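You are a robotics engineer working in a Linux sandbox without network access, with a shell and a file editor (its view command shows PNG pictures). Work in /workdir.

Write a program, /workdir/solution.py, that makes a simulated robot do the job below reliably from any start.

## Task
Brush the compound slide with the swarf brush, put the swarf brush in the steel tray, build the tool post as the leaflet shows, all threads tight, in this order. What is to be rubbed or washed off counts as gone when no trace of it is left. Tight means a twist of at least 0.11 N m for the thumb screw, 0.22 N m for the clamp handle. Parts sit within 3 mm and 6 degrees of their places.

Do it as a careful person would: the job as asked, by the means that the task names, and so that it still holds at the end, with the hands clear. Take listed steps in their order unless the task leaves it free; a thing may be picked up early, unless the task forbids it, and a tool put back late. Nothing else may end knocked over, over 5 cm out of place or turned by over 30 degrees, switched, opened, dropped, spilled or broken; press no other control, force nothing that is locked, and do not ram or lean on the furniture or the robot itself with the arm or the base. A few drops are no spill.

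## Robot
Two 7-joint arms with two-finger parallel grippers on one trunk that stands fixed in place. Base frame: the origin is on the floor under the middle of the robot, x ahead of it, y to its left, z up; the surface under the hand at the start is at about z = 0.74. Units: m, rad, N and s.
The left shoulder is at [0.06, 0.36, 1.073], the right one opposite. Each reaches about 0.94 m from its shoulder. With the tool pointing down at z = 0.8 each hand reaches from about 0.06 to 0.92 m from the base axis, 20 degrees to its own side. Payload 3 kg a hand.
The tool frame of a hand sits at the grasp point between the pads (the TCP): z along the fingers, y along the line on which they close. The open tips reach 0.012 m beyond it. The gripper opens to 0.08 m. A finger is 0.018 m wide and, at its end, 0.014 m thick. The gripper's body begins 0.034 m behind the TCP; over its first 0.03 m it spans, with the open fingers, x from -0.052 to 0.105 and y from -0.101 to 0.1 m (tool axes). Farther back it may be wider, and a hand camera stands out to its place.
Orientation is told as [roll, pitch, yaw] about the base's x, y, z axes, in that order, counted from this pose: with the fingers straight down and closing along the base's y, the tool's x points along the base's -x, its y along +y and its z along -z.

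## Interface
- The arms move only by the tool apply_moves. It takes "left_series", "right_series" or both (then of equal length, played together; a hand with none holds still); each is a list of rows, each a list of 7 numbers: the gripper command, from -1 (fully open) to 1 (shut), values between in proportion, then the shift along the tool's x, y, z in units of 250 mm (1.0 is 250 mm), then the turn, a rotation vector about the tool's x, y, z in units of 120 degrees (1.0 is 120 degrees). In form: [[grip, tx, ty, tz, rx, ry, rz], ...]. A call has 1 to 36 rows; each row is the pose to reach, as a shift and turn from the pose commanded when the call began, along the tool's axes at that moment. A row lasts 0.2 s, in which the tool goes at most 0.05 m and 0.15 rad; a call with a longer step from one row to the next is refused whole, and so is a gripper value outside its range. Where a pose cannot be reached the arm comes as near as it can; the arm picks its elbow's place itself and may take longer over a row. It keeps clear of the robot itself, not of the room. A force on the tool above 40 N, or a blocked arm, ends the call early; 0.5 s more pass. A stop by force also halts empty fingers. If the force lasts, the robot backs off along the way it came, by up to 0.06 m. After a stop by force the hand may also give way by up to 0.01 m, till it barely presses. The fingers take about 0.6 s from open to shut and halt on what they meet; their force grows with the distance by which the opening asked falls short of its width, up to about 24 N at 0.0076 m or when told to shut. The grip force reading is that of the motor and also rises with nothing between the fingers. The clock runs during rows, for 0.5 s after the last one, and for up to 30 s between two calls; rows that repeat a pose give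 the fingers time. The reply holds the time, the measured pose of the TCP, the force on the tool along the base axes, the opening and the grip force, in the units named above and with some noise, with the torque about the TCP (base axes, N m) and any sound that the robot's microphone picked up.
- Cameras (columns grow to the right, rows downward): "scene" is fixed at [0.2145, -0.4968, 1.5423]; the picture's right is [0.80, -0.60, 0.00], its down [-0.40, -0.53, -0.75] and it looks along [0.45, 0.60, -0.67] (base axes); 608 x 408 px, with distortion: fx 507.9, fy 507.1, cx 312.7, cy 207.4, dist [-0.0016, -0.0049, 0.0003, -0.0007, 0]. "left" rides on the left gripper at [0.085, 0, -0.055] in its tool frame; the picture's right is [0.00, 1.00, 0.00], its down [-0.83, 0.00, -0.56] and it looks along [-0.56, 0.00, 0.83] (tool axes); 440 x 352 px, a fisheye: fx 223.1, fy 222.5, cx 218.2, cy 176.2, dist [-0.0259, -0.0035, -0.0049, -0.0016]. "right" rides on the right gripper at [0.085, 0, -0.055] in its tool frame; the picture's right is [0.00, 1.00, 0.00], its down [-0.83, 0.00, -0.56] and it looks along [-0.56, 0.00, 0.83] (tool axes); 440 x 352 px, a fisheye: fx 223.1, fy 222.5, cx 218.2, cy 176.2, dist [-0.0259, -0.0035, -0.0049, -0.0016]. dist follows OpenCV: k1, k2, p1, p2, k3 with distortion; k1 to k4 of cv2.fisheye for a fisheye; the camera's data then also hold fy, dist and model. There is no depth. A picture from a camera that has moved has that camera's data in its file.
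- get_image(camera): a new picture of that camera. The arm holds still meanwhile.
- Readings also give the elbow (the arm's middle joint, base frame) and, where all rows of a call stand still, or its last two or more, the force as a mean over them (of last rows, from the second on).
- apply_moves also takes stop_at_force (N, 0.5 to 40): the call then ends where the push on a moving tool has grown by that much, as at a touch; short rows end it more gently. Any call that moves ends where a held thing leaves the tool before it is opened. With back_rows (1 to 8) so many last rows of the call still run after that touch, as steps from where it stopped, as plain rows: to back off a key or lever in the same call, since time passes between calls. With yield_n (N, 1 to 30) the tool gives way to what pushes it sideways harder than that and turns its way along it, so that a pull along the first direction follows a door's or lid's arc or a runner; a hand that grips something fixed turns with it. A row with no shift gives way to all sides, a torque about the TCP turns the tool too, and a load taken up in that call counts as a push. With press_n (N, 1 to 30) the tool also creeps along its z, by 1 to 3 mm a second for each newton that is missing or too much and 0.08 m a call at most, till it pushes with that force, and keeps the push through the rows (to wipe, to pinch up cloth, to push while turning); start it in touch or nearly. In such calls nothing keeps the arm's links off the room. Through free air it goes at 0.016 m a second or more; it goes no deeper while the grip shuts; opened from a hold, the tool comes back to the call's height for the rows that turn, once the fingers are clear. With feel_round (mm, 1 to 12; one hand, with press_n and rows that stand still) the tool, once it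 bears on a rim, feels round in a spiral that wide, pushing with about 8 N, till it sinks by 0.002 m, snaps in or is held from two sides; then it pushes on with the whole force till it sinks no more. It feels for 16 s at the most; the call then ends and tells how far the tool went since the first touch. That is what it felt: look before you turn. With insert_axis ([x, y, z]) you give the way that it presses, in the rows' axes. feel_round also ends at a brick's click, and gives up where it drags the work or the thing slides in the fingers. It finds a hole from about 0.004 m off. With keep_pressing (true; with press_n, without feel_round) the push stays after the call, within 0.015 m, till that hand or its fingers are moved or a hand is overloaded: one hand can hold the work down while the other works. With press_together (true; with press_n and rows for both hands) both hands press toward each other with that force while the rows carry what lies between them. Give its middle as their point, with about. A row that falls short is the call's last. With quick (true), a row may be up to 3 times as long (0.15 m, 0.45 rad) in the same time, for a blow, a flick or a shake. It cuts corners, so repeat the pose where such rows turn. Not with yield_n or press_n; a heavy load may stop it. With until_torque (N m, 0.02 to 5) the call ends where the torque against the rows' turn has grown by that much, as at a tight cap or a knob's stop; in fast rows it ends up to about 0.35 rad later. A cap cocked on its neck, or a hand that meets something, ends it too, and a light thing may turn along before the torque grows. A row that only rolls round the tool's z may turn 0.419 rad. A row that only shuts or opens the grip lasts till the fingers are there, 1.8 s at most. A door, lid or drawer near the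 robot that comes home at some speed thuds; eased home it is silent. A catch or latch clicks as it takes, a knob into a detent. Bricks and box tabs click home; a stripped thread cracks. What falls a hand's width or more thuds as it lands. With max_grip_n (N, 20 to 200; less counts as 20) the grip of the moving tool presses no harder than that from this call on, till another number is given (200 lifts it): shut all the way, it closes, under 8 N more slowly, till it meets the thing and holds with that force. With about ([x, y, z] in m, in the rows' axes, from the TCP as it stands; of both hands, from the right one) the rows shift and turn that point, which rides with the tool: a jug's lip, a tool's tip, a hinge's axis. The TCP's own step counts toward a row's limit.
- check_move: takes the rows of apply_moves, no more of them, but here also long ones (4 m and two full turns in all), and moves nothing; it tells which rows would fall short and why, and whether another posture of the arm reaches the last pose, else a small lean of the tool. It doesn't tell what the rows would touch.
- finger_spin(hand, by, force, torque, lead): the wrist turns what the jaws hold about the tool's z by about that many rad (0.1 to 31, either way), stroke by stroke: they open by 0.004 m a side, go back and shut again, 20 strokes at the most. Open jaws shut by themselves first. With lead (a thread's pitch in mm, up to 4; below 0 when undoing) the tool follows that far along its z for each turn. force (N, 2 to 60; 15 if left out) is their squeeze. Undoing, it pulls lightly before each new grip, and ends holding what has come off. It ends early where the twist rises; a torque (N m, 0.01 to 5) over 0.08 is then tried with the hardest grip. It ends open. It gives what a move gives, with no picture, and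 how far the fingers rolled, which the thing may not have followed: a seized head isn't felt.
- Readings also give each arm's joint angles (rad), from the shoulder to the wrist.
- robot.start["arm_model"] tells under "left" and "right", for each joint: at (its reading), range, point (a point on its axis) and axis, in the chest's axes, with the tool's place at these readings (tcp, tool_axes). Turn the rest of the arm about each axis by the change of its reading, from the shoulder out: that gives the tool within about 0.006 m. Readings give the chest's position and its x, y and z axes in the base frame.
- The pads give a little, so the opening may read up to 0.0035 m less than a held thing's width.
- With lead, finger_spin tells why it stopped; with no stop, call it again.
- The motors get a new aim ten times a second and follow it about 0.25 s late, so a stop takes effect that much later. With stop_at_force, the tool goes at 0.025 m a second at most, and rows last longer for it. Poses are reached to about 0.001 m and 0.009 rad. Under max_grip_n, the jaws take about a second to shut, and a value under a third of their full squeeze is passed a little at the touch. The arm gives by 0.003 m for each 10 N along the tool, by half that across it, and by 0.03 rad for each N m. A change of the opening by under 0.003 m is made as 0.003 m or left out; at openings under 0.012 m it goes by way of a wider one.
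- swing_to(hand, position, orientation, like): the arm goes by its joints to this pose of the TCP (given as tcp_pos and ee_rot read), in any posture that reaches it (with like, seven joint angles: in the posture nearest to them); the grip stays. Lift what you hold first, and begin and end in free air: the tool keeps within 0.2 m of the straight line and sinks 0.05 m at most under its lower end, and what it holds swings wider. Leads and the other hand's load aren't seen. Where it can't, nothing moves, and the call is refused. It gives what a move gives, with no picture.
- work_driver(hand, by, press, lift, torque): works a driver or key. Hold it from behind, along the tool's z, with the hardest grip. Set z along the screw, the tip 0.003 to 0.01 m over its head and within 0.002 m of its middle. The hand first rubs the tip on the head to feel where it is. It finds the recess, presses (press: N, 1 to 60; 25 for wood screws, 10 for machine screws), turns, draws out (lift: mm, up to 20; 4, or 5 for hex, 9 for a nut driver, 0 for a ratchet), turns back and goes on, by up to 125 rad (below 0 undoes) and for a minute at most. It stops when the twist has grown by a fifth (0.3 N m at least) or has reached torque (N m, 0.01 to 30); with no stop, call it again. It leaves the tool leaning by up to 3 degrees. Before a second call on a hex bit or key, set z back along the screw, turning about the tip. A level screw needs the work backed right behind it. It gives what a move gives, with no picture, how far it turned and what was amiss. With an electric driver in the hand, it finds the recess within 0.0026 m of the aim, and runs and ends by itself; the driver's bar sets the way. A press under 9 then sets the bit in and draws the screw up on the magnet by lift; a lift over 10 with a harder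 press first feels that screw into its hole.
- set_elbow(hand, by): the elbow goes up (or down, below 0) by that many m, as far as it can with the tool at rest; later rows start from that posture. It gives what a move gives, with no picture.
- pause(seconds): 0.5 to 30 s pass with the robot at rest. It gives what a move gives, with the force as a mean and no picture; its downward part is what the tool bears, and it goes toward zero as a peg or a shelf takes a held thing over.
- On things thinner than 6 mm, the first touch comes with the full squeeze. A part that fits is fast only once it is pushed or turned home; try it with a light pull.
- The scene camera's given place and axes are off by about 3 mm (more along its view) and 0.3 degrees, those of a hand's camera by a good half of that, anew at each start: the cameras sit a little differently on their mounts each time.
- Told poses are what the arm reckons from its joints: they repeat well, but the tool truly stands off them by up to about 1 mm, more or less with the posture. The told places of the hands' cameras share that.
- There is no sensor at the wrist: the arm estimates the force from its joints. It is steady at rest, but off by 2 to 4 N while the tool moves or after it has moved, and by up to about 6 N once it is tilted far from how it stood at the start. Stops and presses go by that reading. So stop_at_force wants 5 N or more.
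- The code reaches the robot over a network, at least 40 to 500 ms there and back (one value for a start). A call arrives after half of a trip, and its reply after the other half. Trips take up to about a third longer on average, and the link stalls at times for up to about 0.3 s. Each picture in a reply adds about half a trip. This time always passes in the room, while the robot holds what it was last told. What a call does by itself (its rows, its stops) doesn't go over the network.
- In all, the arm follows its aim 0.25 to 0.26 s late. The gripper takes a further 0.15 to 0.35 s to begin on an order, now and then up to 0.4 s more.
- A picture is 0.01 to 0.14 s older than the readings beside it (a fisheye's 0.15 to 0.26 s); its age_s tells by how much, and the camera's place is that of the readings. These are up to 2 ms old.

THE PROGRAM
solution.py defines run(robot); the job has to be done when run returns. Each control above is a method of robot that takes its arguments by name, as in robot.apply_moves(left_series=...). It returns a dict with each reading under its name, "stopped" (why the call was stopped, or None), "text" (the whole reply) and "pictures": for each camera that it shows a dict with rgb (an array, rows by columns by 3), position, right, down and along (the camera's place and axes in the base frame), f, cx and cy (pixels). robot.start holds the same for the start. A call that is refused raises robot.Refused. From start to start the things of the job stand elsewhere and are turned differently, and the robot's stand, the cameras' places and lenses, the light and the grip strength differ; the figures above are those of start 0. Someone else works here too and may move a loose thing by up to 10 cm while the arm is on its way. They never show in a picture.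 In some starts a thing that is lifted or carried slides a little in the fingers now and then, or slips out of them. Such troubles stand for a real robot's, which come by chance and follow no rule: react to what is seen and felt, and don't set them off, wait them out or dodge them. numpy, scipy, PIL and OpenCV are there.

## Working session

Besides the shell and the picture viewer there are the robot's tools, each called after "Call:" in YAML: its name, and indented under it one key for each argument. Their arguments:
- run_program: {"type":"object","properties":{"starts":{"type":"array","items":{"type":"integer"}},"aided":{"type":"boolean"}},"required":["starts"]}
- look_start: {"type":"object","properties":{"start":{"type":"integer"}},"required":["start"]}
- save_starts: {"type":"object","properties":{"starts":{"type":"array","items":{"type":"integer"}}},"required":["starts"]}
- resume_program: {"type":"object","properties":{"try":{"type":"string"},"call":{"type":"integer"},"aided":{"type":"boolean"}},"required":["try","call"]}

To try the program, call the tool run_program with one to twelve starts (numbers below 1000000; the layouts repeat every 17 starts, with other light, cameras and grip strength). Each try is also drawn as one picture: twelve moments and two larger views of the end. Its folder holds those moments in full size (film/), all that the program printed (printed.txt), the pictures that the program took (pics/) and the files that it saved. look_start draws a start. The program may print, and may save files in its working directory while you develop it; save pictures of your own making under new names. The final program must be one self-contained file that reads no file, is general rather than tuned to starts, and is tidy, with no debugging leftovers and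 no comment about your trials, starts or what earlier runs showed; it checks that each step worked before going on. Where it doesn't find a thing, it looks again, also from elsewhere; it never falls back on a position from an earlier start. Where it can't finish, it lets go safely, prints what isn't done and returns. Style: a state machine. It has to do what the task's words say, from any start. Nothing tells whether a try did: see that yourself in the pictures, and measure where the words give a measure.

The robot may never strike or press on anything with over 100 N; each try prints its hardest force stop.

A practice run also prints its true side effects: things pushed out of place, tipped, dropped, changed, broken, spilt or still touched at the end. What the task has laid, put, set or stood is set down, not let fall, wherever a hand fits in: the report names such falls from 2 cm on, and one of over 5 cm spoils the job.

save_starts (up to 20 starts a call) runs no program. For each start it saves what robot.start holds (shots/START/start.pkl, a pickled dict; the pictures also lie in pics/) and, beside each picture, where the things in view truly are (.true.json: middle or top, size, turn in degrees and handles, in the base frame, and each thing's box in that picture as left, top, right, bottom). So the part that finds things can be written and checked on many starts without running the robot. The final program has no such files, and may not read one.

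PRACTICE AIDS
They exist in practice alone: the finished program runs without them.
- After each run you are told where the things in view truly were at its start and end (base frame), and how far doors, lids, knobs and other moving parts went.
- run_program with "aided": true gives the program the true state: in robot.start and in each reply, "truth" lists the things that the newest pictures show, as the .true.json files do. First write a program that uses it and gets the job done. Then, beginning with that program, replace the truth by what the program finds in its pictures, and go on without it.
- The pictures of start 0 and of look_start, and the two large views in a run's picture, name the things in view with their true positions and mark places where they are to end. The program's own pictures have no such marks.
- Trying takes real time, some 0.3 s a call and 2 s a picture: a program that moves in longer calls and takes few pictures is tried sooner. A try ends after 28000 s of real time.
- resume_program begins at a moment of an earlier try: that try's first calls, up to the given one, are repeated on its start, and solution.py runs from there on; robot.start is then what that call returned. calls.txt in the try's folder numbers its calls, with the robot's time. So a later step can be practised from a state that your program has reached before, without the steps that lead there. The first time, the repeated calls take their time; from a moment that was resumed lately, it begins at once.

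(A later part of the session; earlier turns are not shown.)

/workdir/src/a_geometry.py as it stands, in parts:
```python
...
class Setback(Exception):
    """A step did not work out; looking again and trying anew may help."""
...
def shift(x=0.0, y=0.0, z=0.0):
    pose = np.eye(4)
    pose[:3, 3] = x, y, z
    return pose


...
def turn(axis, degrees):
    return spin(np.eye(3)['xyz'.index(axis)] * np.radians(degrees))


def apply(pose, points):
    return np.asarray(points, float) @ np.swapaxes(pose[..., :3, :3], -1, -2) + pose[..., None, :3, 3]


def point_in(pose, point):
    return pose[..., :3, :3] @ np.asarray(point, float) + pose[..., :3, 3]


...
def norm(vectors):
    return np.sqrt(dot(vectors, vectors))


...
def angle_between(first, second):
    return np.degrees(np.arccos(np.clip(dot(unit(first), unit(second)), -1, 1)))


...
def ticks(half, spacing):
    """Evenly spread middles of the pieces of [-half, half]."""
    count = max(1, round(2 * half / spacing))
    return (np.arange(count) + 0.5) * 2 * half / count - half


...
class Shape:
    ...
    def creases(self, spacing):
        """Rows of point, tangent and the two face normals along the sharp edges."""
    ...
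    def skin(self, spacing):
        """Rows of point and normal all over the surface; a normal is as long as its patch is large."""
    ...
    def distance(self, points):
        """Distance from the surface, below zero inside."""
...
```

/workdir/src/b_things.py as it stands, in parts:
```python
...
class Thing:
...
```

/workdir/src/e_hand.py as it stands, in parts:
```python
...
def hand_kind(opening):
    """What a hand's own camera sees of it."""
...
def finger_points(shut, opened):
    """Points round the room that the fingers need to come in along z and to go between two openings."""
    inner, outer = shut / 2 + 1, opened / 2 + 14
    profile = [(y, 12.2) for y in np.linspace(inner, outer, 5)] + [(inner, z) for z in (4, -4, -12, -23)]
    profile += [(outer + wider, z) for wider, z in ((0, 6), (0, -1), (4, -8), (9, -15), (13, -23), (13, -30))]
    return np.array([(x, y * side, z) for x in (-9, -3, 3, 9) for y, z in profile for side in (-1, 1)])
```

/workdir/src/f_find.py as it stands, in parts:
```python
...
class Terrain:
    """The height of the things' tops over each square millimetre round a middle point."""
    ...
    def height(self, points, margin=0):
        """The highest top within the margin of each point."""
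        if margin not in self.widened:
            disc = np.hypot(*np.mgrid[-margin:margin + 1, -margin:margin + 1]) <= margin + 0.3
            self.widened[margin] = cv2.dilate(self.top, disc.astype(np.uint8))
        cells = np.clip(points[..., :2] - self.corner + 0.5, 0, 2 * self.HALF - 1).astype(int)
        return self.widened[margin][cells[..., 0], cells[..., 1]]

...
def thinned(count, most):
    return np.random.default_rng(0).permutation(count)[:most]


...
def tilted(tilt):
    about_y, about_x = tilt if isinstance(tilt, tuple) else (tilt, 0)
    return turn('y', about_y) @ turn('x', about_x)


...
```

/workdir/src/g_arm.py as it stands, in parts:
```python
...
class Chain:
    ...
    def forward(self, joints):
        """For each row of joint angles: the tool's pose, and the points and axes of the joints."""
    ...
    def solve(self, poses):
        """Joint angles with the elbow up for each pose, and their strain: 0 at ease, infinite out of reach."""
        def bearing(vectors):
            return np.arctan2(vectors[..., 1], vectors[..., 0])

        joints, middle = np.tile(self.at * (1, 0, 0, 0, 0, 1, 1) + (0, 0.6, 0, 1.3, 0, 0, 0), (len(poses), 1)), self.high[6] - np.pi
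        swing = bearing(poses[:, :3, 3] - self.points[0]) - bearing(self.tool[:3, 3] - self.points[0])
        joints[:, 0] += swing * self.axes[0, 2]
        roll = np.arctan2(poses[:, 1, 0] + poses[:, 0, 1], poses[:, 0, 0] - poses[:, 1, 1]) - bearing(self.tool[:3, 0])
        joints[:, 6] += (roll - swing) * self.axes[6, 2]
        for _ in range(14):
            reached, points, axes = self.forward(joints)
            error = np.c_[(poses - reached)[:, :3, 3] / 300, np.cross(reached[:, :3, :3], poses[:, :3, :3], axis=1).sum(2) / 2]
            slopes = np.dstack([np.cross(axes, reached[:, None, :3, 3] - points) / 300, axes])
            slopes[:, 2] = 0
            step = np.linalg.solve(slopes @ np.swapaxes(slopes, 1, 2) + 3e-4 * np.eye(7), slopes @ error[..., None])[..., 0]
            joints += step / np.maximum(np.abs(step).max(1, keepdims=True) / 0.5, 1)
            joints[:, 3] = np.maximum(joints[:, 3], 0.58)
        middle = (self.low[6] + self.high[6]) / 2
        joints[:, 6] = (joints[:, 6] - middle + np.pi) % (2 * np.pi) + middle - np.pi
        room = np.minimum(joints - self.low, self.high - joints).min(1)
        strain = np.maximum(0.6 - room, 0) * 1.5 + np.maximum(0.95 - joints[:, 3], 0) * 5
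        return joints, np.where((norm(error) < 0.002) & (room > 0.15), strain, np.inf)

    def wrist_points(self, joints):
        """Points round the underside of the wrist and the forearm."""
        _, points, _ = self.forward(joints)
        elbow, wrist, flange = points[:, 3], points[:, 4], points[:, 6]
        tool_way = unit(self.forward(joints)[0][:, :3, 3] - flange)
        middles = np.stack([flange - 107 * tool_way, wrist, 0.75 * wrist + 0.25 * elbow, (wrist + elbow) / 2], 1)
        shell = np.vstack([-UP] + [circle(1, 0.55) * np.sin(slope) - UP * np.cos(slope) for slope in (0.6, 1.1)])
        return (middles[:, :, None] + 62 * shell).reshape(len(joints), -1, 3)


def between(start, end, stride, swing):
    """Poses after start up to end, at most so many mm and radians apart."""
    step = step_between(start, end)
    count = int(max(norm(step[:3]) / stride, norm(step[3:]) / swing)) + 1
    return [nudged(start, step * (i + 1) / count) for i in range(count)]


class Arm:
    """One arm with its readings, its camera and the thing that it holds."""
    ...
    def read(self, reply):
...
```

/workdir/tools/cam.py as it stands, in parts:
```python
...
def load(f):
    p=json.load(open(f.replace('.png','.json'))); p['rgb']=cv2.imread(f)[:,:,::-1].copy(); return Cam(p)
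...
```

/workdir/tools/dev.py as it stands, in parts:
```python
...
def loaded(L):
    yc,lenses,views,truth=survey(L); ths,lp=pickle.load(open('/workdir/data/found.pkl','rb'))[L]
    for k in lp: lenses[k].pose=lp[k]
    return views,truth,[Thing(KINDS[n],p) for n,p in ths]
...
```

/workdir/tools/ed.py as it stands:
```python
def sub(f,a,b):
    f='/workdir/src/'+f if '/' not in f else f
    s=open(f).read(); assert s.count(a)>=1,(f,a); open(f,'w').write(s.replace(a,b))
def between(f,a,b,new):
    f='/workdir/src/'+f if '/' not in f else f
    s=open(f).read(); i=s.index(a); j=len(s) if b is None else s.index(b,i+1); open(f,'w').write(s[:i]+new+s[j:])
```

```bash
cd /workdir; python - <<'E'
exec(open('/workdir/tools/ed.py').read())
between('g_arm.py',"        joints, middle = np.tile","        middle = (self.low",'''        joints = np.tile(self.at * (1, 0, 0, 0, 0, 0, 1) + (0, 0.8, 0, 1.3, 0, 1.0, 0), (len(poses), 1))
        swing = bearing(poses[:, :3, 3] - self.points[0]) - bearing(self.tool[:3, 3] - self.points[0])
        roll = bearing(poses[:, :2, 0] + poses[:, 1::-1, 1] * (-1, 1)) - bearing(self.tool[:3, 0])
        joints[:, 0] += swing * self.axes[0, 2]
        joints[:, 6] += (roll - swing) * self.axes[6, 2]
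        for elbow_play in [0] * 6 + [0.4] * 8:
            reached, points, axes = self.forward(joints)
            turning = np.cross(reached[:, :3, :3], poses[:, :3, :3], axis=1).sum(2) / 2
            error, play = np.c_[(poses - reached)[:, :3, 3] / 300, turning], np.array([1, 1, elbow_play, 1, 1, 1, 1])
            slopes = np.dstack([np.cross(axes, reached[:, None, :3, 3] - points) / 300, axes]) * play[:, None]
            stiffness = slopes @ np.swapaxes(slopes, 1, 2) + 3e-4 * np.eye(7)
            step = np.linalg.solve(stiffness, slopes @ error[..., None])[..., 0] * play
            joints += step / np.maximum(np.abs(step).max(1, keepdims=True) / 0.5, 1)
            joints[:, 3] = np.maximum(joints[:, 3], 0.58)
''')
between('g_arm.py',"        _, points, _ = self.forward(joints)\n        elbow","        shell =",'''        _, points, axes = self.forward(joints)
        elbow, wrist, flange = points[:, 3], points[:, 4], points[:, 6]
        behind = flange + axes[:, 6] * dot(wrist - flange, axes[:, 6])[:, None]
        middles = np.stack([behind, wrist, 0.75 * wrist + 0.25 * elbow, (wrist + elbow) / 2], 1)
''')
E
cat > src/h_plan.py <<'E'


# ---------------------------------------------------------------- choosing grasps and ways

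@dataclass
class Pinch:
    """Two opposite faces to hold a thing by, along the y of this pose; half is their size along x and z."""
    pose: np.ndarray
    width: float
    half: tuple
    cost: float = 0.0


TOOL_PINCHES = [Pinch(shift(x), 12, (7, 6)) for x in (-44, 0, 43)]
PINCHES = {
    BRUSH: [Pinch(shift(-14), 15.5, (12, 4.5))],
    PIN: [Pinch(shift(), 8, (0, 10)), Pinch(turn('x', 90), 21, (3, 3), 3)],
    SLEEVE: [Pinch(shift(), 20, (0, 20)), Pinch(turn('x', 90), 42, (9, 9), 3)],
    TURRET: [Pinch(shift(z=14), 58, (28, 7))],
    RED_TOOL: TOOL_PINCHES,
    BLUE_TOOL: TOOL_PINCHES,
    SCREW: [Pinch(shift(), 18, (0, 5.5)), Pinch(shift(z=-19), 7.5, (0, 12), 3),
            Pinch(shift(z=-15) @ turn('x', 90), 42, (3, 3), 4)],
    WASHER: [Pinch(shift(), 26, (1, 2))],
    COLLAR: [Pinch(shift(), 24, (0, 7)), Pinch(turn('x', 90), 14, (9, 9), 3)],
    HANDLE: [Pinch(turn('z', angle), 27, (0, 17), abs(angle) / 150) for angle in (0, 30, -30, 60, -60, 75, -75, 90)],
}
SLANTS = (5, 12, 20, 30, 37, 45, 52, 60, 75, 90, 105, 120, 135, 150, 165)
SPINS = np.array([turn('z', angle) for angle in range(0, 360, 15)])


@dataclass
class Grasps:
    """Poses of the hand in a thing's frame, the widths that it meets there, and how poor each hold is."""
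    poses: np.ndarray
    widths: np.ndarray
    costs: np.ndarray


def pinch_grasps(kind, pinch):
    slants = [0] + [side * slant for slant in SLANTS for side in (-1, 1) if slant <= 90 or kind is SCREW]
    rolls = (0,) if kind.repeat <= 180 and pinch.pose[2, 2] > 0.5 else (0, 180)
    aims = np.array([turn('y', 180 - slant) @ turn('z', roll) for slant in slants for roll in rolls])
    anchors = np.array([shift(z=z) for z in ticks(pinch.half[1], 9)])
    depths = np.array([shift(z=-depth) for depth in (0, 3, 5.5, 7.5, 9, 10.5, 12)])
    poses = (anchors[:, None, None] @ aims[:, None] @ depths).reshape(-1, 4, 4)
    patch = np.array([(x, 0, z) for x in ticks(pinch.half[0], 1.5) for z in ticks(pinch.half[1], 0.5)])
    on_pad = apply(inv(poses), patch)[..., ::2] - PAD_MIDDLE
    touching = (np.abs(on_pad) < PAD_HALF - 0.8).all(2)[..., None]
    middle = (on_pad * touching).sum(1) / (touching.sum(1) + 1e-9)
    extent = np.sqrt(12 * ((on_pad - middle[:, None]) ** 2 * touching).sum((1, 2)) / (touching.sum((1, 2)) + 1e-9))
    costs = pinch.cost + 3 * np.maximum(1 - extent / 10, 0) + 0.5 * (norm(middle) / 8) ** 2
    poses, costs = pinch.pose @ poses[extent > 2.4], costs[extent > 2.4]
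    points = apply(inv(poses), kind.skin[0][thinned(len(kind.skin[0]), 300)])
    points = np.concatenate([points, points + 14 * UP], 1)
    clear = np.min([shape.distance(points).min(1) for shape in hand_kind(pinch.width + 5).shapes], 0) > 1
    return poses[clear], np.full(clear.sum(), float(pinch.width)), costs[clear]


@cache
def grasps_of(kind):
    return Grasps(*map(np.concatenate, zip(*(pinch_grasps(kind, pinch) for pinch in PINCHES[kind]))))


def symmetries(kind):
    """The turns that leave a thing as it is."""
    spins = SPINS[::int(kind.repeat // 15) or 1]
    return np.concatenate([spins, spins @ turn('x', 180)]) if kind in REVERSIBLE else spins


@dataclass(eq=False)
class Place:
    """Poses in another thing's frame, all as good as each other, where a thing is or may go.

    The hand has to fit in at the shifts in reaches as well. On its way down the thing may catch at the heights
    in catches. Where it is threaded, the hand should be able to turn on through the following poses.
    """
    anchor: Thing
    poses: np.ndarray
    catches: tuple = ()
    reaches: tuple = ()
    threaded: bool = False
    cost: float = 0.0


def room_for(points, terrain, margins, gaps):
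    """For each set of points: the widest margin within which all tops stay the matching gap below them."""
    room, left = np.zeros(len(points)), np.arange(len(points))
    for margin, gap in zip(margins, gaps):
        left = left[(points[left, :, 2] - terrain.height(points[left], margin)).min(1) > gap]
        room[left] = margin
    return room


def appraise(hands, widths, terrain, arms):
    """For poses of the hand: their cost for each arm, the fingers' room, and the angle of each arm's last joint."""
    tilt, sideways = angle_between(hands[:, :3, 2], -UP), np.degrees(np.arcsin(np.abs(hands[:, 2, 1]).clip(0, 1)))
    cost = np.where((tilt < 68) & (sideways < 32), (tilt / 45) ** 2 + (sideways / 18) ** 2, np.inf)
    room = np.zeros(len(hands))
    for width in np.unique(widths):
        some = np.flatnonzero(np.isfinite(cost) & (widths == width))
        points = apply(hands[some], finger_points(width, width + 5))
        room[some] = room_for(points, terrain, (1, 2, 4, 7), [0.3] * 4)
        cost[some] += np.interp(room[some], (1, 2, 4, 7), (2.5, 1, 0.3, 0), left=np.inf)
        cost[some] += 0.4 * (room_for(points, terrain, [1], [2.5]) == 0)
    for some in np.array_split(np.flatnonzero(np.isfinite(cost)), len(hands) // 3000 + 1):
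        clear = room_for(apply(hands[some], BODY_POINTS), terrain, (2, 7), (2, 6))
        cost[some] += np.interp(clear, (2, 7), (1.5, 0), left=np.inf)
    some = np.flatnonzero(np.isfinite(cost))
    costs, rolls = np.full((len(arms), len(hands)), np.inf), np.zeros((len(arms), len(hands)))
    for i, arm in enumerate(arms if len(some) else []):
        joints, strain = arm.chain.solve(hands[some])
        clear = room_for(arm.chain.wrist_points(joints), terrain, [12], [5]) > 0
        costs[i, some], rolls[i, some] = np.where(clear, cost[some] + strain, np.inf), joints[:, 6]
    return costs, room, rolls


class Table:
    """The cost of having the hand at a place, by arm, grasp and pose of the place."""

    def __init__(self, place, grasps, terrain, arms):
        self.place, self.grasps = place, grasps
        shape = len(grasps.poses), len(place.poses)
        widths, self.costs = np.repeat(grasps.widths, shape[1]), 0
        for reach in (*place.reaches, (0, 0, 0)):
            hands = place.anchor.pose @ shift(*reach) @ place.poses @ grasps.poses[:, None]
            costs, room, rolls = appraise(hands.reshape(-1, 4, 4), widths, terrain, arms)
            self.costs = np.maximum(self.costs, costs.reshape(-1, *shape))
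        self.openings = np.minimum(grasps.widths[:, None] + 4 + room.reshape(shape) * 1.3, WIDE_OPEN)
        self.rolls = rolls.reshape(-1, *shape)
        if place.threaded:
            self.weigh_runs()

    def weigh_runs(self):
        """Count how many poses on the hand can turn from each, and favour the long runs."""
        self.runs, going, worst = np.zeros(self.costs.shape, int), np.isfinite(self.costs), self.costs
        for ahead in range(1, 13):
            later, jump = np.roll(self.costs, -ahead, 2), np.roll(self.rolls, -ahead, 2) - np.roll(self.rolls, 1 - ahead, 2)
            going = going & (later < self.costs + 1.6) & (np.abs(jump) < 1)
            self.runs, worst = self.runs + going, np.where(going, np.maximum(worst, later), worst)
        self.costs = np.where(self.runs > 1, worst + 12 / (self.runs + 1), np.inf)

    def hand(self, grasp, variant):
        return self.place.anchor.pose @ self.place.poses[variant] @ self.grasps.poses[grasp]


def cheapest(costs):
    index = np.unravel_index(np.argmin(costs), costs.shape)
    return costs[index], index


class Route:
    """The ways for a thing to its goal, directly or by setting it down at stops and taking it anew."""
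    HOP, GOOD_ENOUGH = 3.0, 4.0

    def __init__(self, kind, goal, stops, terrain, arms, doubt):
        self.goal, self.stops, self.terrain, self.arms = goal, stops, terrain, arms
        self.grasps = grasps_of(kind)
        self.flaws = self.grasps.costs + doubt(len(arms), len(self.grasps.costs))
        self.arrival = self.table(goal).costs.min(2)

    def table(self, place):
        return Table(place, self.grasps, self.terrain, self.arms)

    @cached_property
    def onward(self):
        """For each stop: its costs by arm and grasp, and the cost of going on from there."""
        tables = {stop: self.table(stop).costs.min(2) for stop in self.stops}
        ahead, onward = self.arrival, {}
        for _ in range(3):
            onward = {stop: (self.flaws + costs + ahead).min() + self.HOP + stop.cost for stop, costs in tables.items()}
            ahead = np.min([ahead] + [costs + onward[stop] for stop, costs in tables.items()], 0)
        return ahead, onward

    def pick(self, thing):
        """The arm, grasp and pose to take the thing with, and the opening to come with."""
        table = self.table(Place(thing, symmetries(thing.kind)))
        costs = table.costs + self.flaws[..., None]
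        for i, arm in enumerate(self.arms):
            costs[i] += 0.1 * np.abs(table.rolls[i] - arm.joints[6])
        cost, (arm, grasp, variant) = cheapest(costs + self.arrival[..., None])
        if cost > costs.min() + self.GOOD_ENOUGH:
            cost, (arm, grasp, variant) = cheapest(costs + self.onward[0][..., None])
        if np.isinf(cost):
            raise Setback(f'no way is found to bring the {thing.kind.name} to its place')
        trace('pick', thing.kind.name, self.arms[arm].side, 'cost', cost, 'at pick', table.costs[arm, grasp, variant], 'flaw', self.flaws[arm, grasp], 'arrival', self.arrival[arm, grasp], 'tilt', angle_between(table.hand(grasp, variant)[:3, 2], -UP), 'grasp', self.grasps.poses[grasp][:3, 3], self.grasps.poses[grasp][:3, 2], self.grasps.widths[grasp], table.openings[grasp, variant])
        return self.arms[arm], self.grasps.poses[grasp], table.hand(grasp, variant), self.grasps.widths[grasp], table.openings[grasp, variant]

    def drop(self, arm, width):
        """The place and pose where this arm, with the hold it has, does best to put the thing, and the opening."""
        grasp = Grasps(inv(arm.hold)[None], np.array([width]), np.zeros(1))

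        def offer(place, onward):
            table = Table(place, grasp, self.terrain, [arm])
            cost, index = cheapest(table.costs + onward + 0.1 * np.abs(table.rolls - arm.joints[6]))
            return cost, place, place.poses[index[2]], table.openings[index[1:]]

        offers = [offer(self.goal, 0)]
        if offers[0][0] > self.GOOD_ENOUGH + 2:
            offers += [offer(stop, min(onward, 50)) for stop, onward in self.onward[1].items()]
        cost, *choice = min(offers, key=lambda offer: offer[0])
        if np.isinf(cost):
            raise Setback(f'no place is found to put the {arm.load.kind.name}')
        trace('drop', 'goal' if choice[0] is self.goal else 'stop', cost, (choice[0].anchor.pose @ choice[1])[:3, 3], 'tilt', angle_between((choice[0].anchor.pose @ choice[1] @ inv(arm.hold))[:3, 2], -UP))
        return choice
E
cat > src/i_bench.py <<'E'


# ---------------------------------------------------------------- what is known of the bench

TIERS = ([TRAY, SLIDE, BRUSH, RED_TOOL, BLUE_TOOL], [TURRET], [HANDLE], [SLEEVE, WASHER, COLLAR, PIN] + [SCREW] * 4)
BRUSH_SLOPE, BRUSH_DIP = 32, 8
LANES, STROKE = (-89, -64, -39), 33


@dataclass(eq=False)
class Seat:
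    """Where a part belongs, in the frame of the thing that carries it, and how tight it is to be turned there."""
    kind: Kind
    carrier: Kind
    pose: np.ndarray
    catches: tuple = ()
    aside: float = 0.0
    thread: float = 0.0
    twist: float = 0.0


SEATS = [
    Seat(PIN, SLIDE, shift(*PIN_HOLE, -2), (12.5,)),
    Seat(SLEEVE, SLIDE, shift(z=20.5), (70.5,)),
    Seat(TURRET, SLIDE, shift(z=21), (70.5, 41, 8.5)),
    Seat(RED_TOOL, TURRET, shift(-22.5, 0, -4) @ turn('z', 90), aside=-18),
    Seat(BLUE_TOOL, TURRET, shift(22.5, 0, -4) @ turn('z', -90), aside=18),
    *(Seat(SCREW, TURRET, shift(*at, 37.7), (14,), thread=5, twist=0.11) for at in SCREW_HOLES),
    Seat(WASHER, SLIDE, shift(z=44), (28.5,)),
    Seat(COLLAR, SLIDE, shift(z=53), (24.5,)),
    Seat(HANDLE, SLIDE, shift(z=78), (6.5,), thread=4, twist=0.22),
]


class Bench:
    """The board, the leaflet and the loose things; fitted holds the parts that sit in their seats."""

    def __init__(self, board, leaflet):
        self.board, self.leaflet = board, leaflet
        self.things, self.fitted = [], {}

    def the(self, kind):
        thing = next((thing for thing in self.things if thing.kind is kind), None)
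        if thing is None:
            raise Setback(f'the {kind.name} is not found')
        return thing

    def spare(self, kind):
        return [thing for thing in self.things if thing.kind is kind and thing not in self.fitted.values()]

    def scene(self, *without):
        fixed = [self.board, Thing(TABLE, self.board.pose), self.leaflet]
        return fixed + [thing for thing in self.things if thing not in without]

    def terrain(self, *without):
        return Terrain(self.board.place, self.scene(*without))

    def seat_pose(self, seat):
        return self.the(seat.carrier).pose @ seat.pose

    def goal(self, seat):
        """The place for a part to be let down to, which for a threaded one is where the thread begins."""
        turns = SPINS if seat.thread else symmetries(seat.kind)
        reaches = ((seat.aside, 0, 0),) if seat.aside else ()
        poses = shift(z=seat.thread) @ seat.pose @ turns
        return Place(self.the(seat.carrier), poses, seat.catches, reaches, threaded=seat.kind is HANDLE)

    def sweep(self, terrain):
        """The place of the brush at the first corner of its strokes, in each heading that keeps it off all else."""
        slide, corners = self.the(SLIDE), [(x - LANES[0], y, 0) for x in LANES for y in (0, 2 * STROKE)]
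        poses = shift(LANES[0], -STROKE, -BRUSH_DIP) @ SPINS @ turn('y', BRUSH_SLOPE) @ shift(-98)
        points = np.concatenate([apply(slide.pose @ shift(*corner) @ poses, BRUSH.skin[0]) for corner in corners], 1)
        clear = room_for(points, terrain, [7], [-BRUSH_DIP - 7]) > 0
        square = np.abs(poses[:, 1, 0]) > 0.5
        return Place(slide, poses[clear & square], reaches=tuple(corners[1:]))

    def tray_place(self):
        return Place(self.the(TRAY), shift(z=11) @ SPINS[::12])

    def stands(self, thing):
        """The free holes and pegs for a thing."""
        others = [other.place for other in self.things if other is not thing]
        catches = {SCREW: (15,), PIN: (7.5,), WASHER: (), HANDLE: (8,)}.get(thing.kind, (8,))
        return [Place(self.board, stand @ (SPINS if thing.kind is HANDLE else symmetries(thing.kind)), catches)
                for stand in STANDS.get(thing.kind, [])
                if all(norm(point_in(self.board.pose, stand[:3, 3]) - other) > 24 for other in others)]

    def clearings(self, thing, terrain):
        """Places for a thing to rest on the barest spots of the board."""
        kind, spots = thing.kind, np.dstack([*np.mgrid[-140:141:4.0, -360:361:4.0], np.zeros((71, 181))])
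        bare = np.abs(terrain.height(apply(self.board.pose, spots), 2) - self.board.place[2]) < 1
        room = 4 * ndimage.distance_transform_edt(np.pad(bare, 1))[1:-1, 1:-1]
        places = []
        for half in (spots[..., 1] > 0, spots[..., 1] < 0):
            merit = np.where(half, np.minimum(room, 55) - 0.15 * np.maximum(spots[..., 0], 0) - 0.03 * np.abs(spots[..., 1]), -99)
            spot = spots[np.unravel_index(merit.argmax(), merit.shape)]
            for rest in kind.rests:
                poses = SPINS @ tilted(rest) if rest % 180 == 0 else np.concatenate(SPINS[:, None] @ tilted(rest) @ SPINS[::12])
                lowest = apply(poses[0], kind.creases[:, 0])[:, 2].min()
                poses = shift(*spot - lowest * UP) @ poses @ shift(z=15 * (kind is SCREW) * 0)
                points = apply(self.board.pose @ poses, kind.skin[0])
                poses = poses[room_for(points, terrain, [7], [-1.5]) > 0]
                if len(poses) and rest != 180:
                    places.append(Place(self.board, poses, cost=1.5))
        return places

    def stops(self, thing, terrain):
        return self.stands(thing) + self.clearings(thing, terrain)
E
cat >> tools/dev.py <<'E'
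def trace(*a): 
    if TRACE: print(*[np.round(x,2) if isinstance(x,(np.ndarray,float)) else x for x in a])
TRACE=True
class FakeRobot:
    def __init__(s,L): s.start=pickle.load(open(f'/workdir/shots/{L}/start.pkl','rb'))
def bench_of(L):
    views,truth,sc=loaded(L); b=Bench(sc[0],sc[2]); b.things=sc[3:]; r=FakeRobot(L)
    return b,[Arm(r,'left'),Arm(r,'right')]
E
cat > /tmp/t11.py <<'E'
exec(open('/workdir/tools/dev.py').read())
TRACE=False
nod=lambda *s: np.zeros(s)
def one(L):
    b,arms=bench_of(L); out=[]; t0=time.time()
    def bring(th,goal,keep=False):
        s=th.kind.name.split()[-1 if th.kind not in(RED_TOOL,BLUE_TOOL) else 0]+':'
        try:
            for hop in range(5):
                T=b.terrain(th); R=Route(th.kind,goal,b.stops(th,T),T,arms,nod)
                arm,G,hand,w,op=R.pick(th); arm.load=th; arm.hold=inv(G)
                c=appraise(hand[None],np.array([w]),T,[arm])[0][0,0]
                place,pose,op2=R.drop(arm,w); th.pose=place.anchor.pose@pose; h2=th.pose@G; arm.load=None
                c2=appraise(h2[None],np.array([w]),T,[arm])[0][0,0]
                s+=f"{arm.side[0]}{angle_between(hand[:3,2],-UP):.0f}/{angle_between(h2[:3,2],-UP):.0f}"+(f"({c:.0f},{c2:.0f})" if max(c,c2)>3 else '')+('' if w==PINCHES[th.kind][0].width else f'w{w:.0f}')+('' if place is goal else '>S>' if place.catches else '>F>')
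                if place is goal: break
        except Setback as e: s+='FAIL'+str(e)[:8]; th.pose=goal.anchor.pose@goal.poses[0]
        out.append(s)
    br=b.the(BRUSH); p=br.pose; bring(br,b.sweep(b.terrain(br))); br.pose=p; bring(br,b.tray_place())
    for seat in SEATS:
        th=b.spare(seat.kind)[0]; bring(th,b.goal(seat)); b.fitted[seat]=th
        if seat.kind is TURRET: th.pose=b.seat_pose(seat)
        if seat.thread:
            T=b.terrain(th); t=Table(Place(th,SPINS,threaded=True),grasps_of(th.kind),T,arms); c,i=cheapest((t.costs+t.grasps.costs[:,None])[:,:,:(1 if seat.kind is HANDLE else 24)])
            out[-1]+=f'[{t.runs[i]*15}@{angle_between(t.hand(*i[1:])[:3,2],-UP):.0f},{c:.0f}]'; th.pose=b.seat_pose(seat)
    print(f'L{L} {time.time()-t0:.0f}s',' '.join(out),flush=True)
from multiprocessing import Pool
cv2.setNumThreads(1)
t=time.time(); print({k.name:len(grasps_of(k).poses) for k in PINCHES},time.time()-t)
Pool(2).map(one,list(map(int,sys.argv[1].split(','))) if len(sys.argv)>1 else range(17),1)
E
export OMP_NUM_THREADS=1 OPENBLAS_NUM_THREADS=1; time python /tmp/t11.py 0,6
```

```text
{'swarf brush': 165, 'index pin': 580, 'centre sleeve': 1147, 'tool turret': 294, 'red tool': 672, 'blue tool': 672, 'thumb screw': 873, 'thrust washer': 109, 'spacing collar': 859, 'clamp handle': 3752} 5.4348015785217285
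L0 35s brush:l20/12 brush:l1/0 pin:l0/0 sleeve:r30/30 turret:l5/5 red:r12/12 blue:l2/0 screw:FAILno way i[90@0,2] screw:FAILno way i[90@0,2] screw:l22/60(3,2)[90@0,2] screw:r14/37[90@0,2] washer:FAILno way i collar:l20/20 handle:r34/37[180@0,1]
L6 60s brush:l21/12 brush:l2/0 pin:r30/30>S>l12/12 sleeve:l30/30 turret:l12/12 red:l12/12 blue:l13/12 screw:r8/5>F>r5/5>F>r5/5>F>r5/5>F>r5/5>F>[0@80,inf] screw:l35/45[30@20,4] screw:l28/52[90@30,2] screw:r49/60[90@0,2] washer:FAILno way i collar:l30/60(1,5) handle:l34/37[105@20,2]
real	1m6.318s
user	1m33.643s
sys	0m7.078s
```

```bash
cd /workdir; wc -l src/*.py tools/*.py; cat src/a_geometry.py src/b_things.py
```

```text
  220 src/a_geometry.py
  125 src/b_things.py
  145 src/c_camera.py
   84 src/d_fit.py
   32 src/e_hand.py
  249 src/f_find.py
  169 src/g_arm.py
  205 src/h_plan.py
  108 src/i_bench.py
   48 tools/cam.py
  101 tools/dev.py
    6 tools/ed.py
   11 tools/ex.py
   40 tools/meas.py
   55 tools/mv.py
   14 tools/show.py
    4 tools/sw.py
   16 tools/truth.py
 1632 total
"""Brush the compound slide, put the brush in the tray and build the four-way tool post.

Lengths are in mm and angles in degrees, except where they pass to or from the robot.
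A pose is a 4 x 4 matrix; most helpers also take stacks of poses.
"""
import itertools
from dataclasses import dataclass
from functools import cache, cached_property

import cv2
import numpy as np
from scipy import ndimage
from scipy.spatial.transform import Rotation

inv = np.linalg.inv
UP = np.array([0.0, 0.0, 1.0])


class Setback(Exception):
    """A step did not work out; looking again and trying anew may help."""


# ---------------------------------------------------------------- geometry

def shift(x=0.0, y=0.0, z=0.0):
    pose = np.eye(4)
    pose[:3, 3] = x, y, z
    return pose


def spin(vector):
    """The pose that turns by a rotation vector in radians."""
    pose = np.eye(4)
    pose[:3, :3] = Rotation.from_rotvec(vector).as_matrix()
    return pose


def turn(axis, degrees):
    return spin(np.eye(3)['xyz'.index(axis)] * np.radians(degrees))


def apply(pose, points):
    return np.asarray(points, float) @ np.swapaxes(pose[..., :3, :3], -1, -2) + pose[..., None, :3, 3]


def point_in(pose, point):
    return pose[..., :3, :3] @ np.asarray(point, float) + pose[..., :3, 3]


def nudged(pose, step):
    """The pose shifted by step[:3] and turned about its own origin by step[3:] (radians)."""
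    result = spin(step[3:]) @ pose
    result[:3, 3] = pose[:3, 3] + step[:3]
    return result


def step_between(start, end):
    return np.r_[end[:3, 3] - start[:3, 3], Rotation.from_matrix(end[:3, :3] @ start[:3, :3].T).as_rotvec()]


def dot(first, second):
    return np.einsum('...i,...i', first, second)


def norm(vectors):
    return np.sqrt(dot(vectors, vectors))


def unit(vectors):
    return vectors / (norm(vectors)[..., None] + 1e-12)


def angle_between(first, second):
    return np.degrees(np.arccos(np.clip(dot(unit(first), unit(second)), -1, 1)))


def heading(pose):
    return np.degrees(np.arctan2(pose[1, 0], pose[0, 0]))


def ticks(half, spacing):
    """Evenly spread middles of the pieces of [-half, half]."""
    count = max(1, round(2 * half / spacing))
    return (np.arange(count) + 0.5) * 2 * half / count - half


def circle(radius, spacing):
    angles = ticks(np.pi, min(spacing / radius, 0.55))
    return np.stack([np.cos(angles), np.sin(angles), 0 * angles], 1)


# ---------------------------------------------------------------- shapes

@dataclass
class Shape:
    """A block, a rod along its z or a ball, with round holes (x, y, radius) through its z faces."""
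    form: str
    pose: np.ndarray
    half: np.ndarray
    look: str
    holes: tuple = ()

    def moved(self, pose):
        return Shape(self.form, pose @ self.pose, self.half, self.look, self.holes)

    def corners(self):
        return apply(self.pose, np.array(list(itertools.product((-1, 1), repeat=3))) * self.half)

    def creases(self, spacing):
        """Rows of point, tangent and the two face normals along the sharp edges."""
        rows, axes = [], np.eye(3)
        if self.form == 'block':
            for i, a, b in itertools.product(range(3), (-1, 1), (-1, 1)):
                first, second = a * axes[i - 1], b * axes[i - 2]
                rows += [((first + second) * self.half + t * axes[i], axes[i], first, second)
                         for t in ticks(self.half[i], spacing)]
        for face in (UP, -UP):
            if self.form == 'rod':
                rows += [((out + face) * self.half, np.cross(UP, out), out, face)
                         for out in circle(self.half[0], spacing)]
            for x, y, radius in self.holes:
                rows += [((x, y, 0) + out * radius + face * self.half, np.cross(UP, out), face, face)
                         for out in circle(radius, spacing)]
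        return self._placed(np.reshape(rows, (-1, 4, 3)))

    def limbs(self, eye, spacing):
        """Rows like those of creases where a round surface turns away from the eye."""
        eye, radius = point_in(inv(self.pose), eye), self.half[0]
        toward = eye * (1, 1, self.form == 'ball')
        if self.form == 'block' or norm(toward) <= radius:
            return np.zeros((0, 4, 3))
        cosine, toward = radius / norm(toward), unit(toward)
        side = unit(np.cross(toward + (1e-6, 0, 0), UP))
        if self.form == 'rod':
            outs = cosine * toward + np.sqrt(1 - cosine ** 2) * np.array([side, -side])
            rows = [(out * radius + t * UP, UP, out + toward, out - toward)
                    for out in outs for t in ticks(self.half[2], spacing)]
        else:
            ring = circle(radius, spacing) @ [side, np.cross(toward, side), toward]
            rows = [(out * radius, np.cross(toward, out), out + toward, out - toward)
                    for out in cosine * toward + np.sqrt(1 - cosine ** 2) * ring]
        return self._placed(np.array(rows))

    def skin(self, spacing):
        """Rows of point and normal all over the surface; a normal is as long as its patch is large."""
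        rows, axes, (radius, _, height) = [], np.eye(3), self.half
        if self.form == 'ball':
            rings = [(np.sqrt(1 - z * z), z) for z in ticks(1, spacing / radius)]
            outs = [out * wide + z * UP for wide, z in rings for out in circle(radius, spacing)]
            rows = [(out * radius, out * 4 * np.pi * radius ** 2 / len(outs)) for out in outs]
        elif self.form == 'rod':
            spots = list(itertools.product(circle(radius, spacing), ticks(height, spacing)))
            rows = [(out * radius + z * UP, out * 4 * np.pi * radius * height / len(spots)) for out, z in spots]
        for i in {'block': (0, 1, 2), 'rod': (2,), 'ball': ()}[self.form]:
            spots = list(itertools.product(ticks(self.half[i - 2], spacing), ticks(self.half[i - 1], spacing)))
            area = 4 * self.half[i - 1] * self.half[i - 2] / len(spots)
            for (u, v), sign in itertools.product(spots, (-1, 1)):
                if self.form == 'block' or np.hypot(u, v) < radius:
                    rows.append((u * axes[i - 2] + v * axes[i - 1] + sign * axes[i] * self.half, sign * area * axes[i]))
        return self._placed(np.reshape(rows, (-1, 2, 3)))

    def looks_at(self, points):
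        """The look of points on the surface: the mouth of a hole is just a shade."""
        local, looks = apply(inv(self.pose), points), np.full(len(points), self.look, object)
        for x, y, radius in self.holes:
            looks[np.hypot(local[:, 0] - x, local[:, 1] - y) < radius] = 'shade'
        return looks.astype(str)

    def _placed(self, rows):
        rows = rows @ self.pose[:3, :3].T
        rows[:, 0] += self.pose[:3, 3]
        return rows

    def span(self, origins, directions):
        """How far along each ray the shape begins and ends; it is missed where the end comes first."""
        start = (origins - self.pose[:3, 3]) @ self.pose[:3, :3]
        way = directions @ self.pose[:3, :3] + 1e-9
        near, far = -np.inf, np.inf
        for i in {'block': (0, 1, 2), 'rod': (2,), 'ball': ()}[self.form]:
            middle, width = -start[..., i] / way[..., i], np.abs(self.half[i] / way[..., i])
            near, far = np.maximum(near, middle - width), np.minimum(far, middle + width)
        if self.form != 'block':
            curved = np.array([1.0, 1.0, self.form == 'ball'])
            a, b, c = (way * way) @ curved, (way * start) @ curved, (start * start) @ curved - self.half[0] ** 2
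            square = b * b - a * c
            width = np.where(square > 0, np.sqrt(np.abs(square)), -np.inf)
            near, far = np.maximum(near, (-b - width) / a), np.minimum(far, (-b + width) / a)
        return near, far

    def distance(self, points):
        """Distance from the surface, below zero inside."""
        local = np.abs((points - self.pose[:3, 3]) @ self.pose[:3, :3])
        if self.form == 'ball':
            return norm(local) - self.half[0]
        beyond = local - self.half
        if self.form == 'rod':
            beyond = np.stack([np.hypot(local[..., 0], local[..., 1]) - self.half[0], beyond[..., 2]], -1)
        return norm(np.maximum(beyond, 0)) + np.minimum(beyond.max(-1), 0)


def block(xs, ys, zs, look, holes=()):
    limits = np.array([xs, ys, zs], float)
    middle = limits.mean(1)
    holes = tuple((x - middle[0], y - middle[1], radius) for x, y, radius in holes)
    return Shape('block', shift(*middle), np.abs(limits[:, 1] - middle), look, holes)


def rod(start, end, radius, look, bore=0.0):
    start, end = np.array(start, float), np.array(end, float)
    pose = shift(*(start + end) / 2)
    pose[:3, :3] = Rotation.align_vectors([end - start], [UP])[0].as_matrix()
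    return Shape('rod', pose, np.array([radius, radius, norm(end - start) / 2]), look, ((0, 0, bore),) if bore else ())


def post(zs, radius, look, bore=0.0, at=(0, 0)):
    return rod((*at, zs[0]), (*at, zs[1]), radius, look, bore)


def ball(middle, radius, look):
    return Shape('ball', shift(*middle), np.full(3, float(radius)), look)


# ---------------------------------------------------------------- the things of the job

@dataclass(eq=False)
class Kind:
    """The build of one sort of thing, in its own frame: z up when it stands as it is meant to.

    It rests on a flat top at the tilts in rests, and may be met at those in leans; a tilt is about y, or a
    pair about y and x. It looks the same again after a turn of repeat about z, which is 0 for round things.
    """
    name: str
    shapes: list
    spacing: float = 3.0
    rests: tuple = (0,)
    leans: tuple = ()
    repeat: float = 360

    @cached_property
    def creases(self):
        return np.concatenate([shape.creases(self.spacing) for shape in self.shapes])

    @cached_property
    def skin(self):
        """Surface points, their normals and the look at each."""
        patches = [shape.skin(self.spacing) for shape in self.shapes]
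        looks = np.concatenate([shape.looks_at(rows[:, 0]) for shape, rows in zip(self.shapes, patches)])
        points, normals = np.concatenate(patches).transpose(1, 0, 2)
        bare = np.min([shape.distance(points + 0.3 * unit(normals)) for shape in self.shapes], 0) > 0
        return points[bare], normals[bare], looks[bare]

    @cached_property
    def radius(self):
        return max(norm(shape.corners()).max() for shape in self.shapes)


@dataclass(eq=False)
class Thing:
    kind: Kind
    pose: np.ndarray

    @property
    def place(self):
        return self.pose[:3, 3]

    def shapes(self):
        return [shape.moved(self.pose) for shape in self.kind.shapes]

    def outline(self, eye):
        """Rows of point, tangent and two normals along all lines that may show as edges."""
        eye = point_in(inv(self.pose), eye)
        rows = np.concatenate([self.kind.creases] + [s.limbs(eye, self.kind.spacing) for s in self.kind.shapes])
        rows = rows @ self.pose[:3, :3].T
        rows[:, 0] += self.place
        return rows


def board_shapes():
    shapes = [block((-140, 140), (-360, 360), (-15, 0), 'board'),
              block((-99, -71), (-125.6, 34.4), (0, 15.5), 'fixture', [(*at, 4.1) for at in RACK_HOLES]),
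              block((-99, -71), (-169.6, -141.6), (0, 7.5), 'fixture', [(*PIN_STAND, 4.2)]),
              post((0, 9), 5.7, 'fixture', at=HANDLE_PEG)]
    shapes += [post((0, 8), 5.1, 'fixture', at=at) for at in PEGS]
    for x, y in itertools.product((-1, 1), repeat=2):
        shapes += [block((25 + 14 * x, 25 + 44 * x), (-10.3 + 74 * y, -10.3 + 84 * y), (0, 5.5), 'fixture'),
                   block((25 + 34 * x, 25 + 44 * x), (-10.3 + 54 * y, -10.3 + 74 * y), (0, 5.5), 'fixture')]
    for (x, y), along in itertools.product(((35, 231.5), (40, -200.3)), (-25, 25)):
        shapes.append(block((x + along - 4, x + along + 4), (y - 13, y + 13), (0, 7), 'fixture'))
    return shapes + [block((-105.5, -64.5), (y - 4, y + 4), (0, 6), 'fixture') for y in (122, 227)]


def turning_tool(colour):
    return Kind(f'{colour} tool', [block((-52, 44), (-6, 6), (-6, 6), colour),
                                   block((44, 56), (-5, 6), (-6, 5), 'tip')], 4)


RACK_HOLES = [(-85, 20.4), (-85, -23.6), (-85, -67.6), (-85, -111.6)]
PIN_STAND = (-85, -155.6)
PEGS = [(-85, -205.6), (-85, -257.8), (-85, -312.6)]
HANDLE_PEG = (21.3, -275.2)
PIN_HOLE = (-19, -19)
SCREW_HOLES = [(22.5, 22.5), (-22.5, -22.5), (22.5, -22.5), (-22.5, 22.5)]

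TABLE = Kind('table', [block((-200, 400), (-800, 800), (-50, -15), 'table')], 50)
LEAFLET = Kind('leaflet', [block((-211, 211), (0, 302), (-2, 0), 'paper').moved(foot @ turn('x', 62))
                           for foot in (turn('z', -90), shift(284) @ turn('z', 90))], 12)
BOARD = Kind('board', board_shapes(), 7)
TRAY = Kind('tray', [block((-136, 136), (-37, 37), (0, 4), 'tray')]
            + [block((-130, 130), (34 * side, 37 * side), (4, 18), 'tray') for side in (-1, 1)]
            + [block((133 * side, 136 * side), (-31, 31), (4, 18), 'tray') for side in (-1, 1)], 8, repeat=180)
SLIDE = Kind('compound slide', [
    block((-105, 45), (-35, 35), (-13, 0), 'slide', [(*PIN_HOLE, 4.2)]),
    block((-101, 41), (-30.5, 30.5), (-26, -13), 'dark'),
    post((0, 70.5), 6, 'chrome'),
    rod((-105, 0, -12), (-121.5, 0, -12), 12, 'chrome'),
    block((-135, -129), (-29, 29), (-16.5, -7.5), 'chrome'),
    rod((-135, 22.3, -12), (-165, 22.3, -12), 4, 'chrome')], 5)
BRUSH = Kind('swarf brush', [
    block((-103, 3), (-8.2, 8.2), (-5, 5), 'green'),
    block((3, 19), (-17.5, 17.5), (-5.6, 5.6), 'green'),
    block((19, 46), (-18.5, 18.5), (-7, 7), 'ferrule'),
    block((46, 98), (-18, 18), (-6, 6), 'bristle')], 4)
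PIN = Kind('index pin', [post((-10.5, 10.5), 3.6, 'chrome')], 1.6, (0, 90), (45,), 0)
SLEEVE = Kind('centre sleeve', [post((-20.5, 20.5), 9.6, 'brass', 6.4)], 3, (0, 90), (25, 65), 0)
TURRET = Kind('tool turret', [
    block((-29, 29), (-29, 29), (7, 21), 'dark', [(0, 0, 10.1)] + [(*at, 4) for at in SCREW_HOLES]),
    block((-16, 16), (-16, 16), (-10, 7), 'dark'),
    block((-29, 29), (-29, 29), (-21, -10), 'dark', [(0, 0, 10.1)])],
    4, (0,), (15,), 90)
RED_TOOL, BLUE_TOOL = turning_tool('red'), turning_tool('blue')
SCREW = Kind('thumb screw', [post((-5.6, 5.4), 8.7, 'chrome'), post((-35.5, -5.6), 3.6, 'dark')],
             2.5, (0, 80.2, 180), (50, 65, 95, 110), 0)
WASHER = Kind('thrust washer', [post((-1.7, 1.7), 12.8, 'brass', 6.1)], 2.5, (0,), (25, 50), 0)
COLLAR = Kind('spacing collar', [post((-6.8, 6.8), 11.6, 'chrome', 6.3)], 2.5, (0, 90), (22, 45, 68), 0)
HANDLE = Kind('clamp handle', [
    post((-18, 0), 13.7, 'dark'),
    post((0, 18), 12.1, 'dark'),
    rod((12, 0, 10.9), (62, 0, 23.2), 3.4, 'chrome'),
    ball((70, 0, 26), 9.7, 'dark')], 3, (), (5, 40, (0, 90), (0, -90), (-9, 90), (-9, -90)))
REVERSIBLE = (PIN, SLEEVE, WASHER, COLLAR)

# Where the board's holes and pegs hold parts upright.
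STANDS = {SCREW: [shift(*at, 36) for at in RACK_HOLES], PIN: [shift(*PIN_STAND, 10.5)],
          SLEEVE: [shift(*PEGS[0], 20.5)], WASHER: [shift(*PEGS[1], 9)], COLLAR: [shift(*PEGS[2], 7)],
          HANDLE: [shift(*HANDLE_PEG, 19)]}
```

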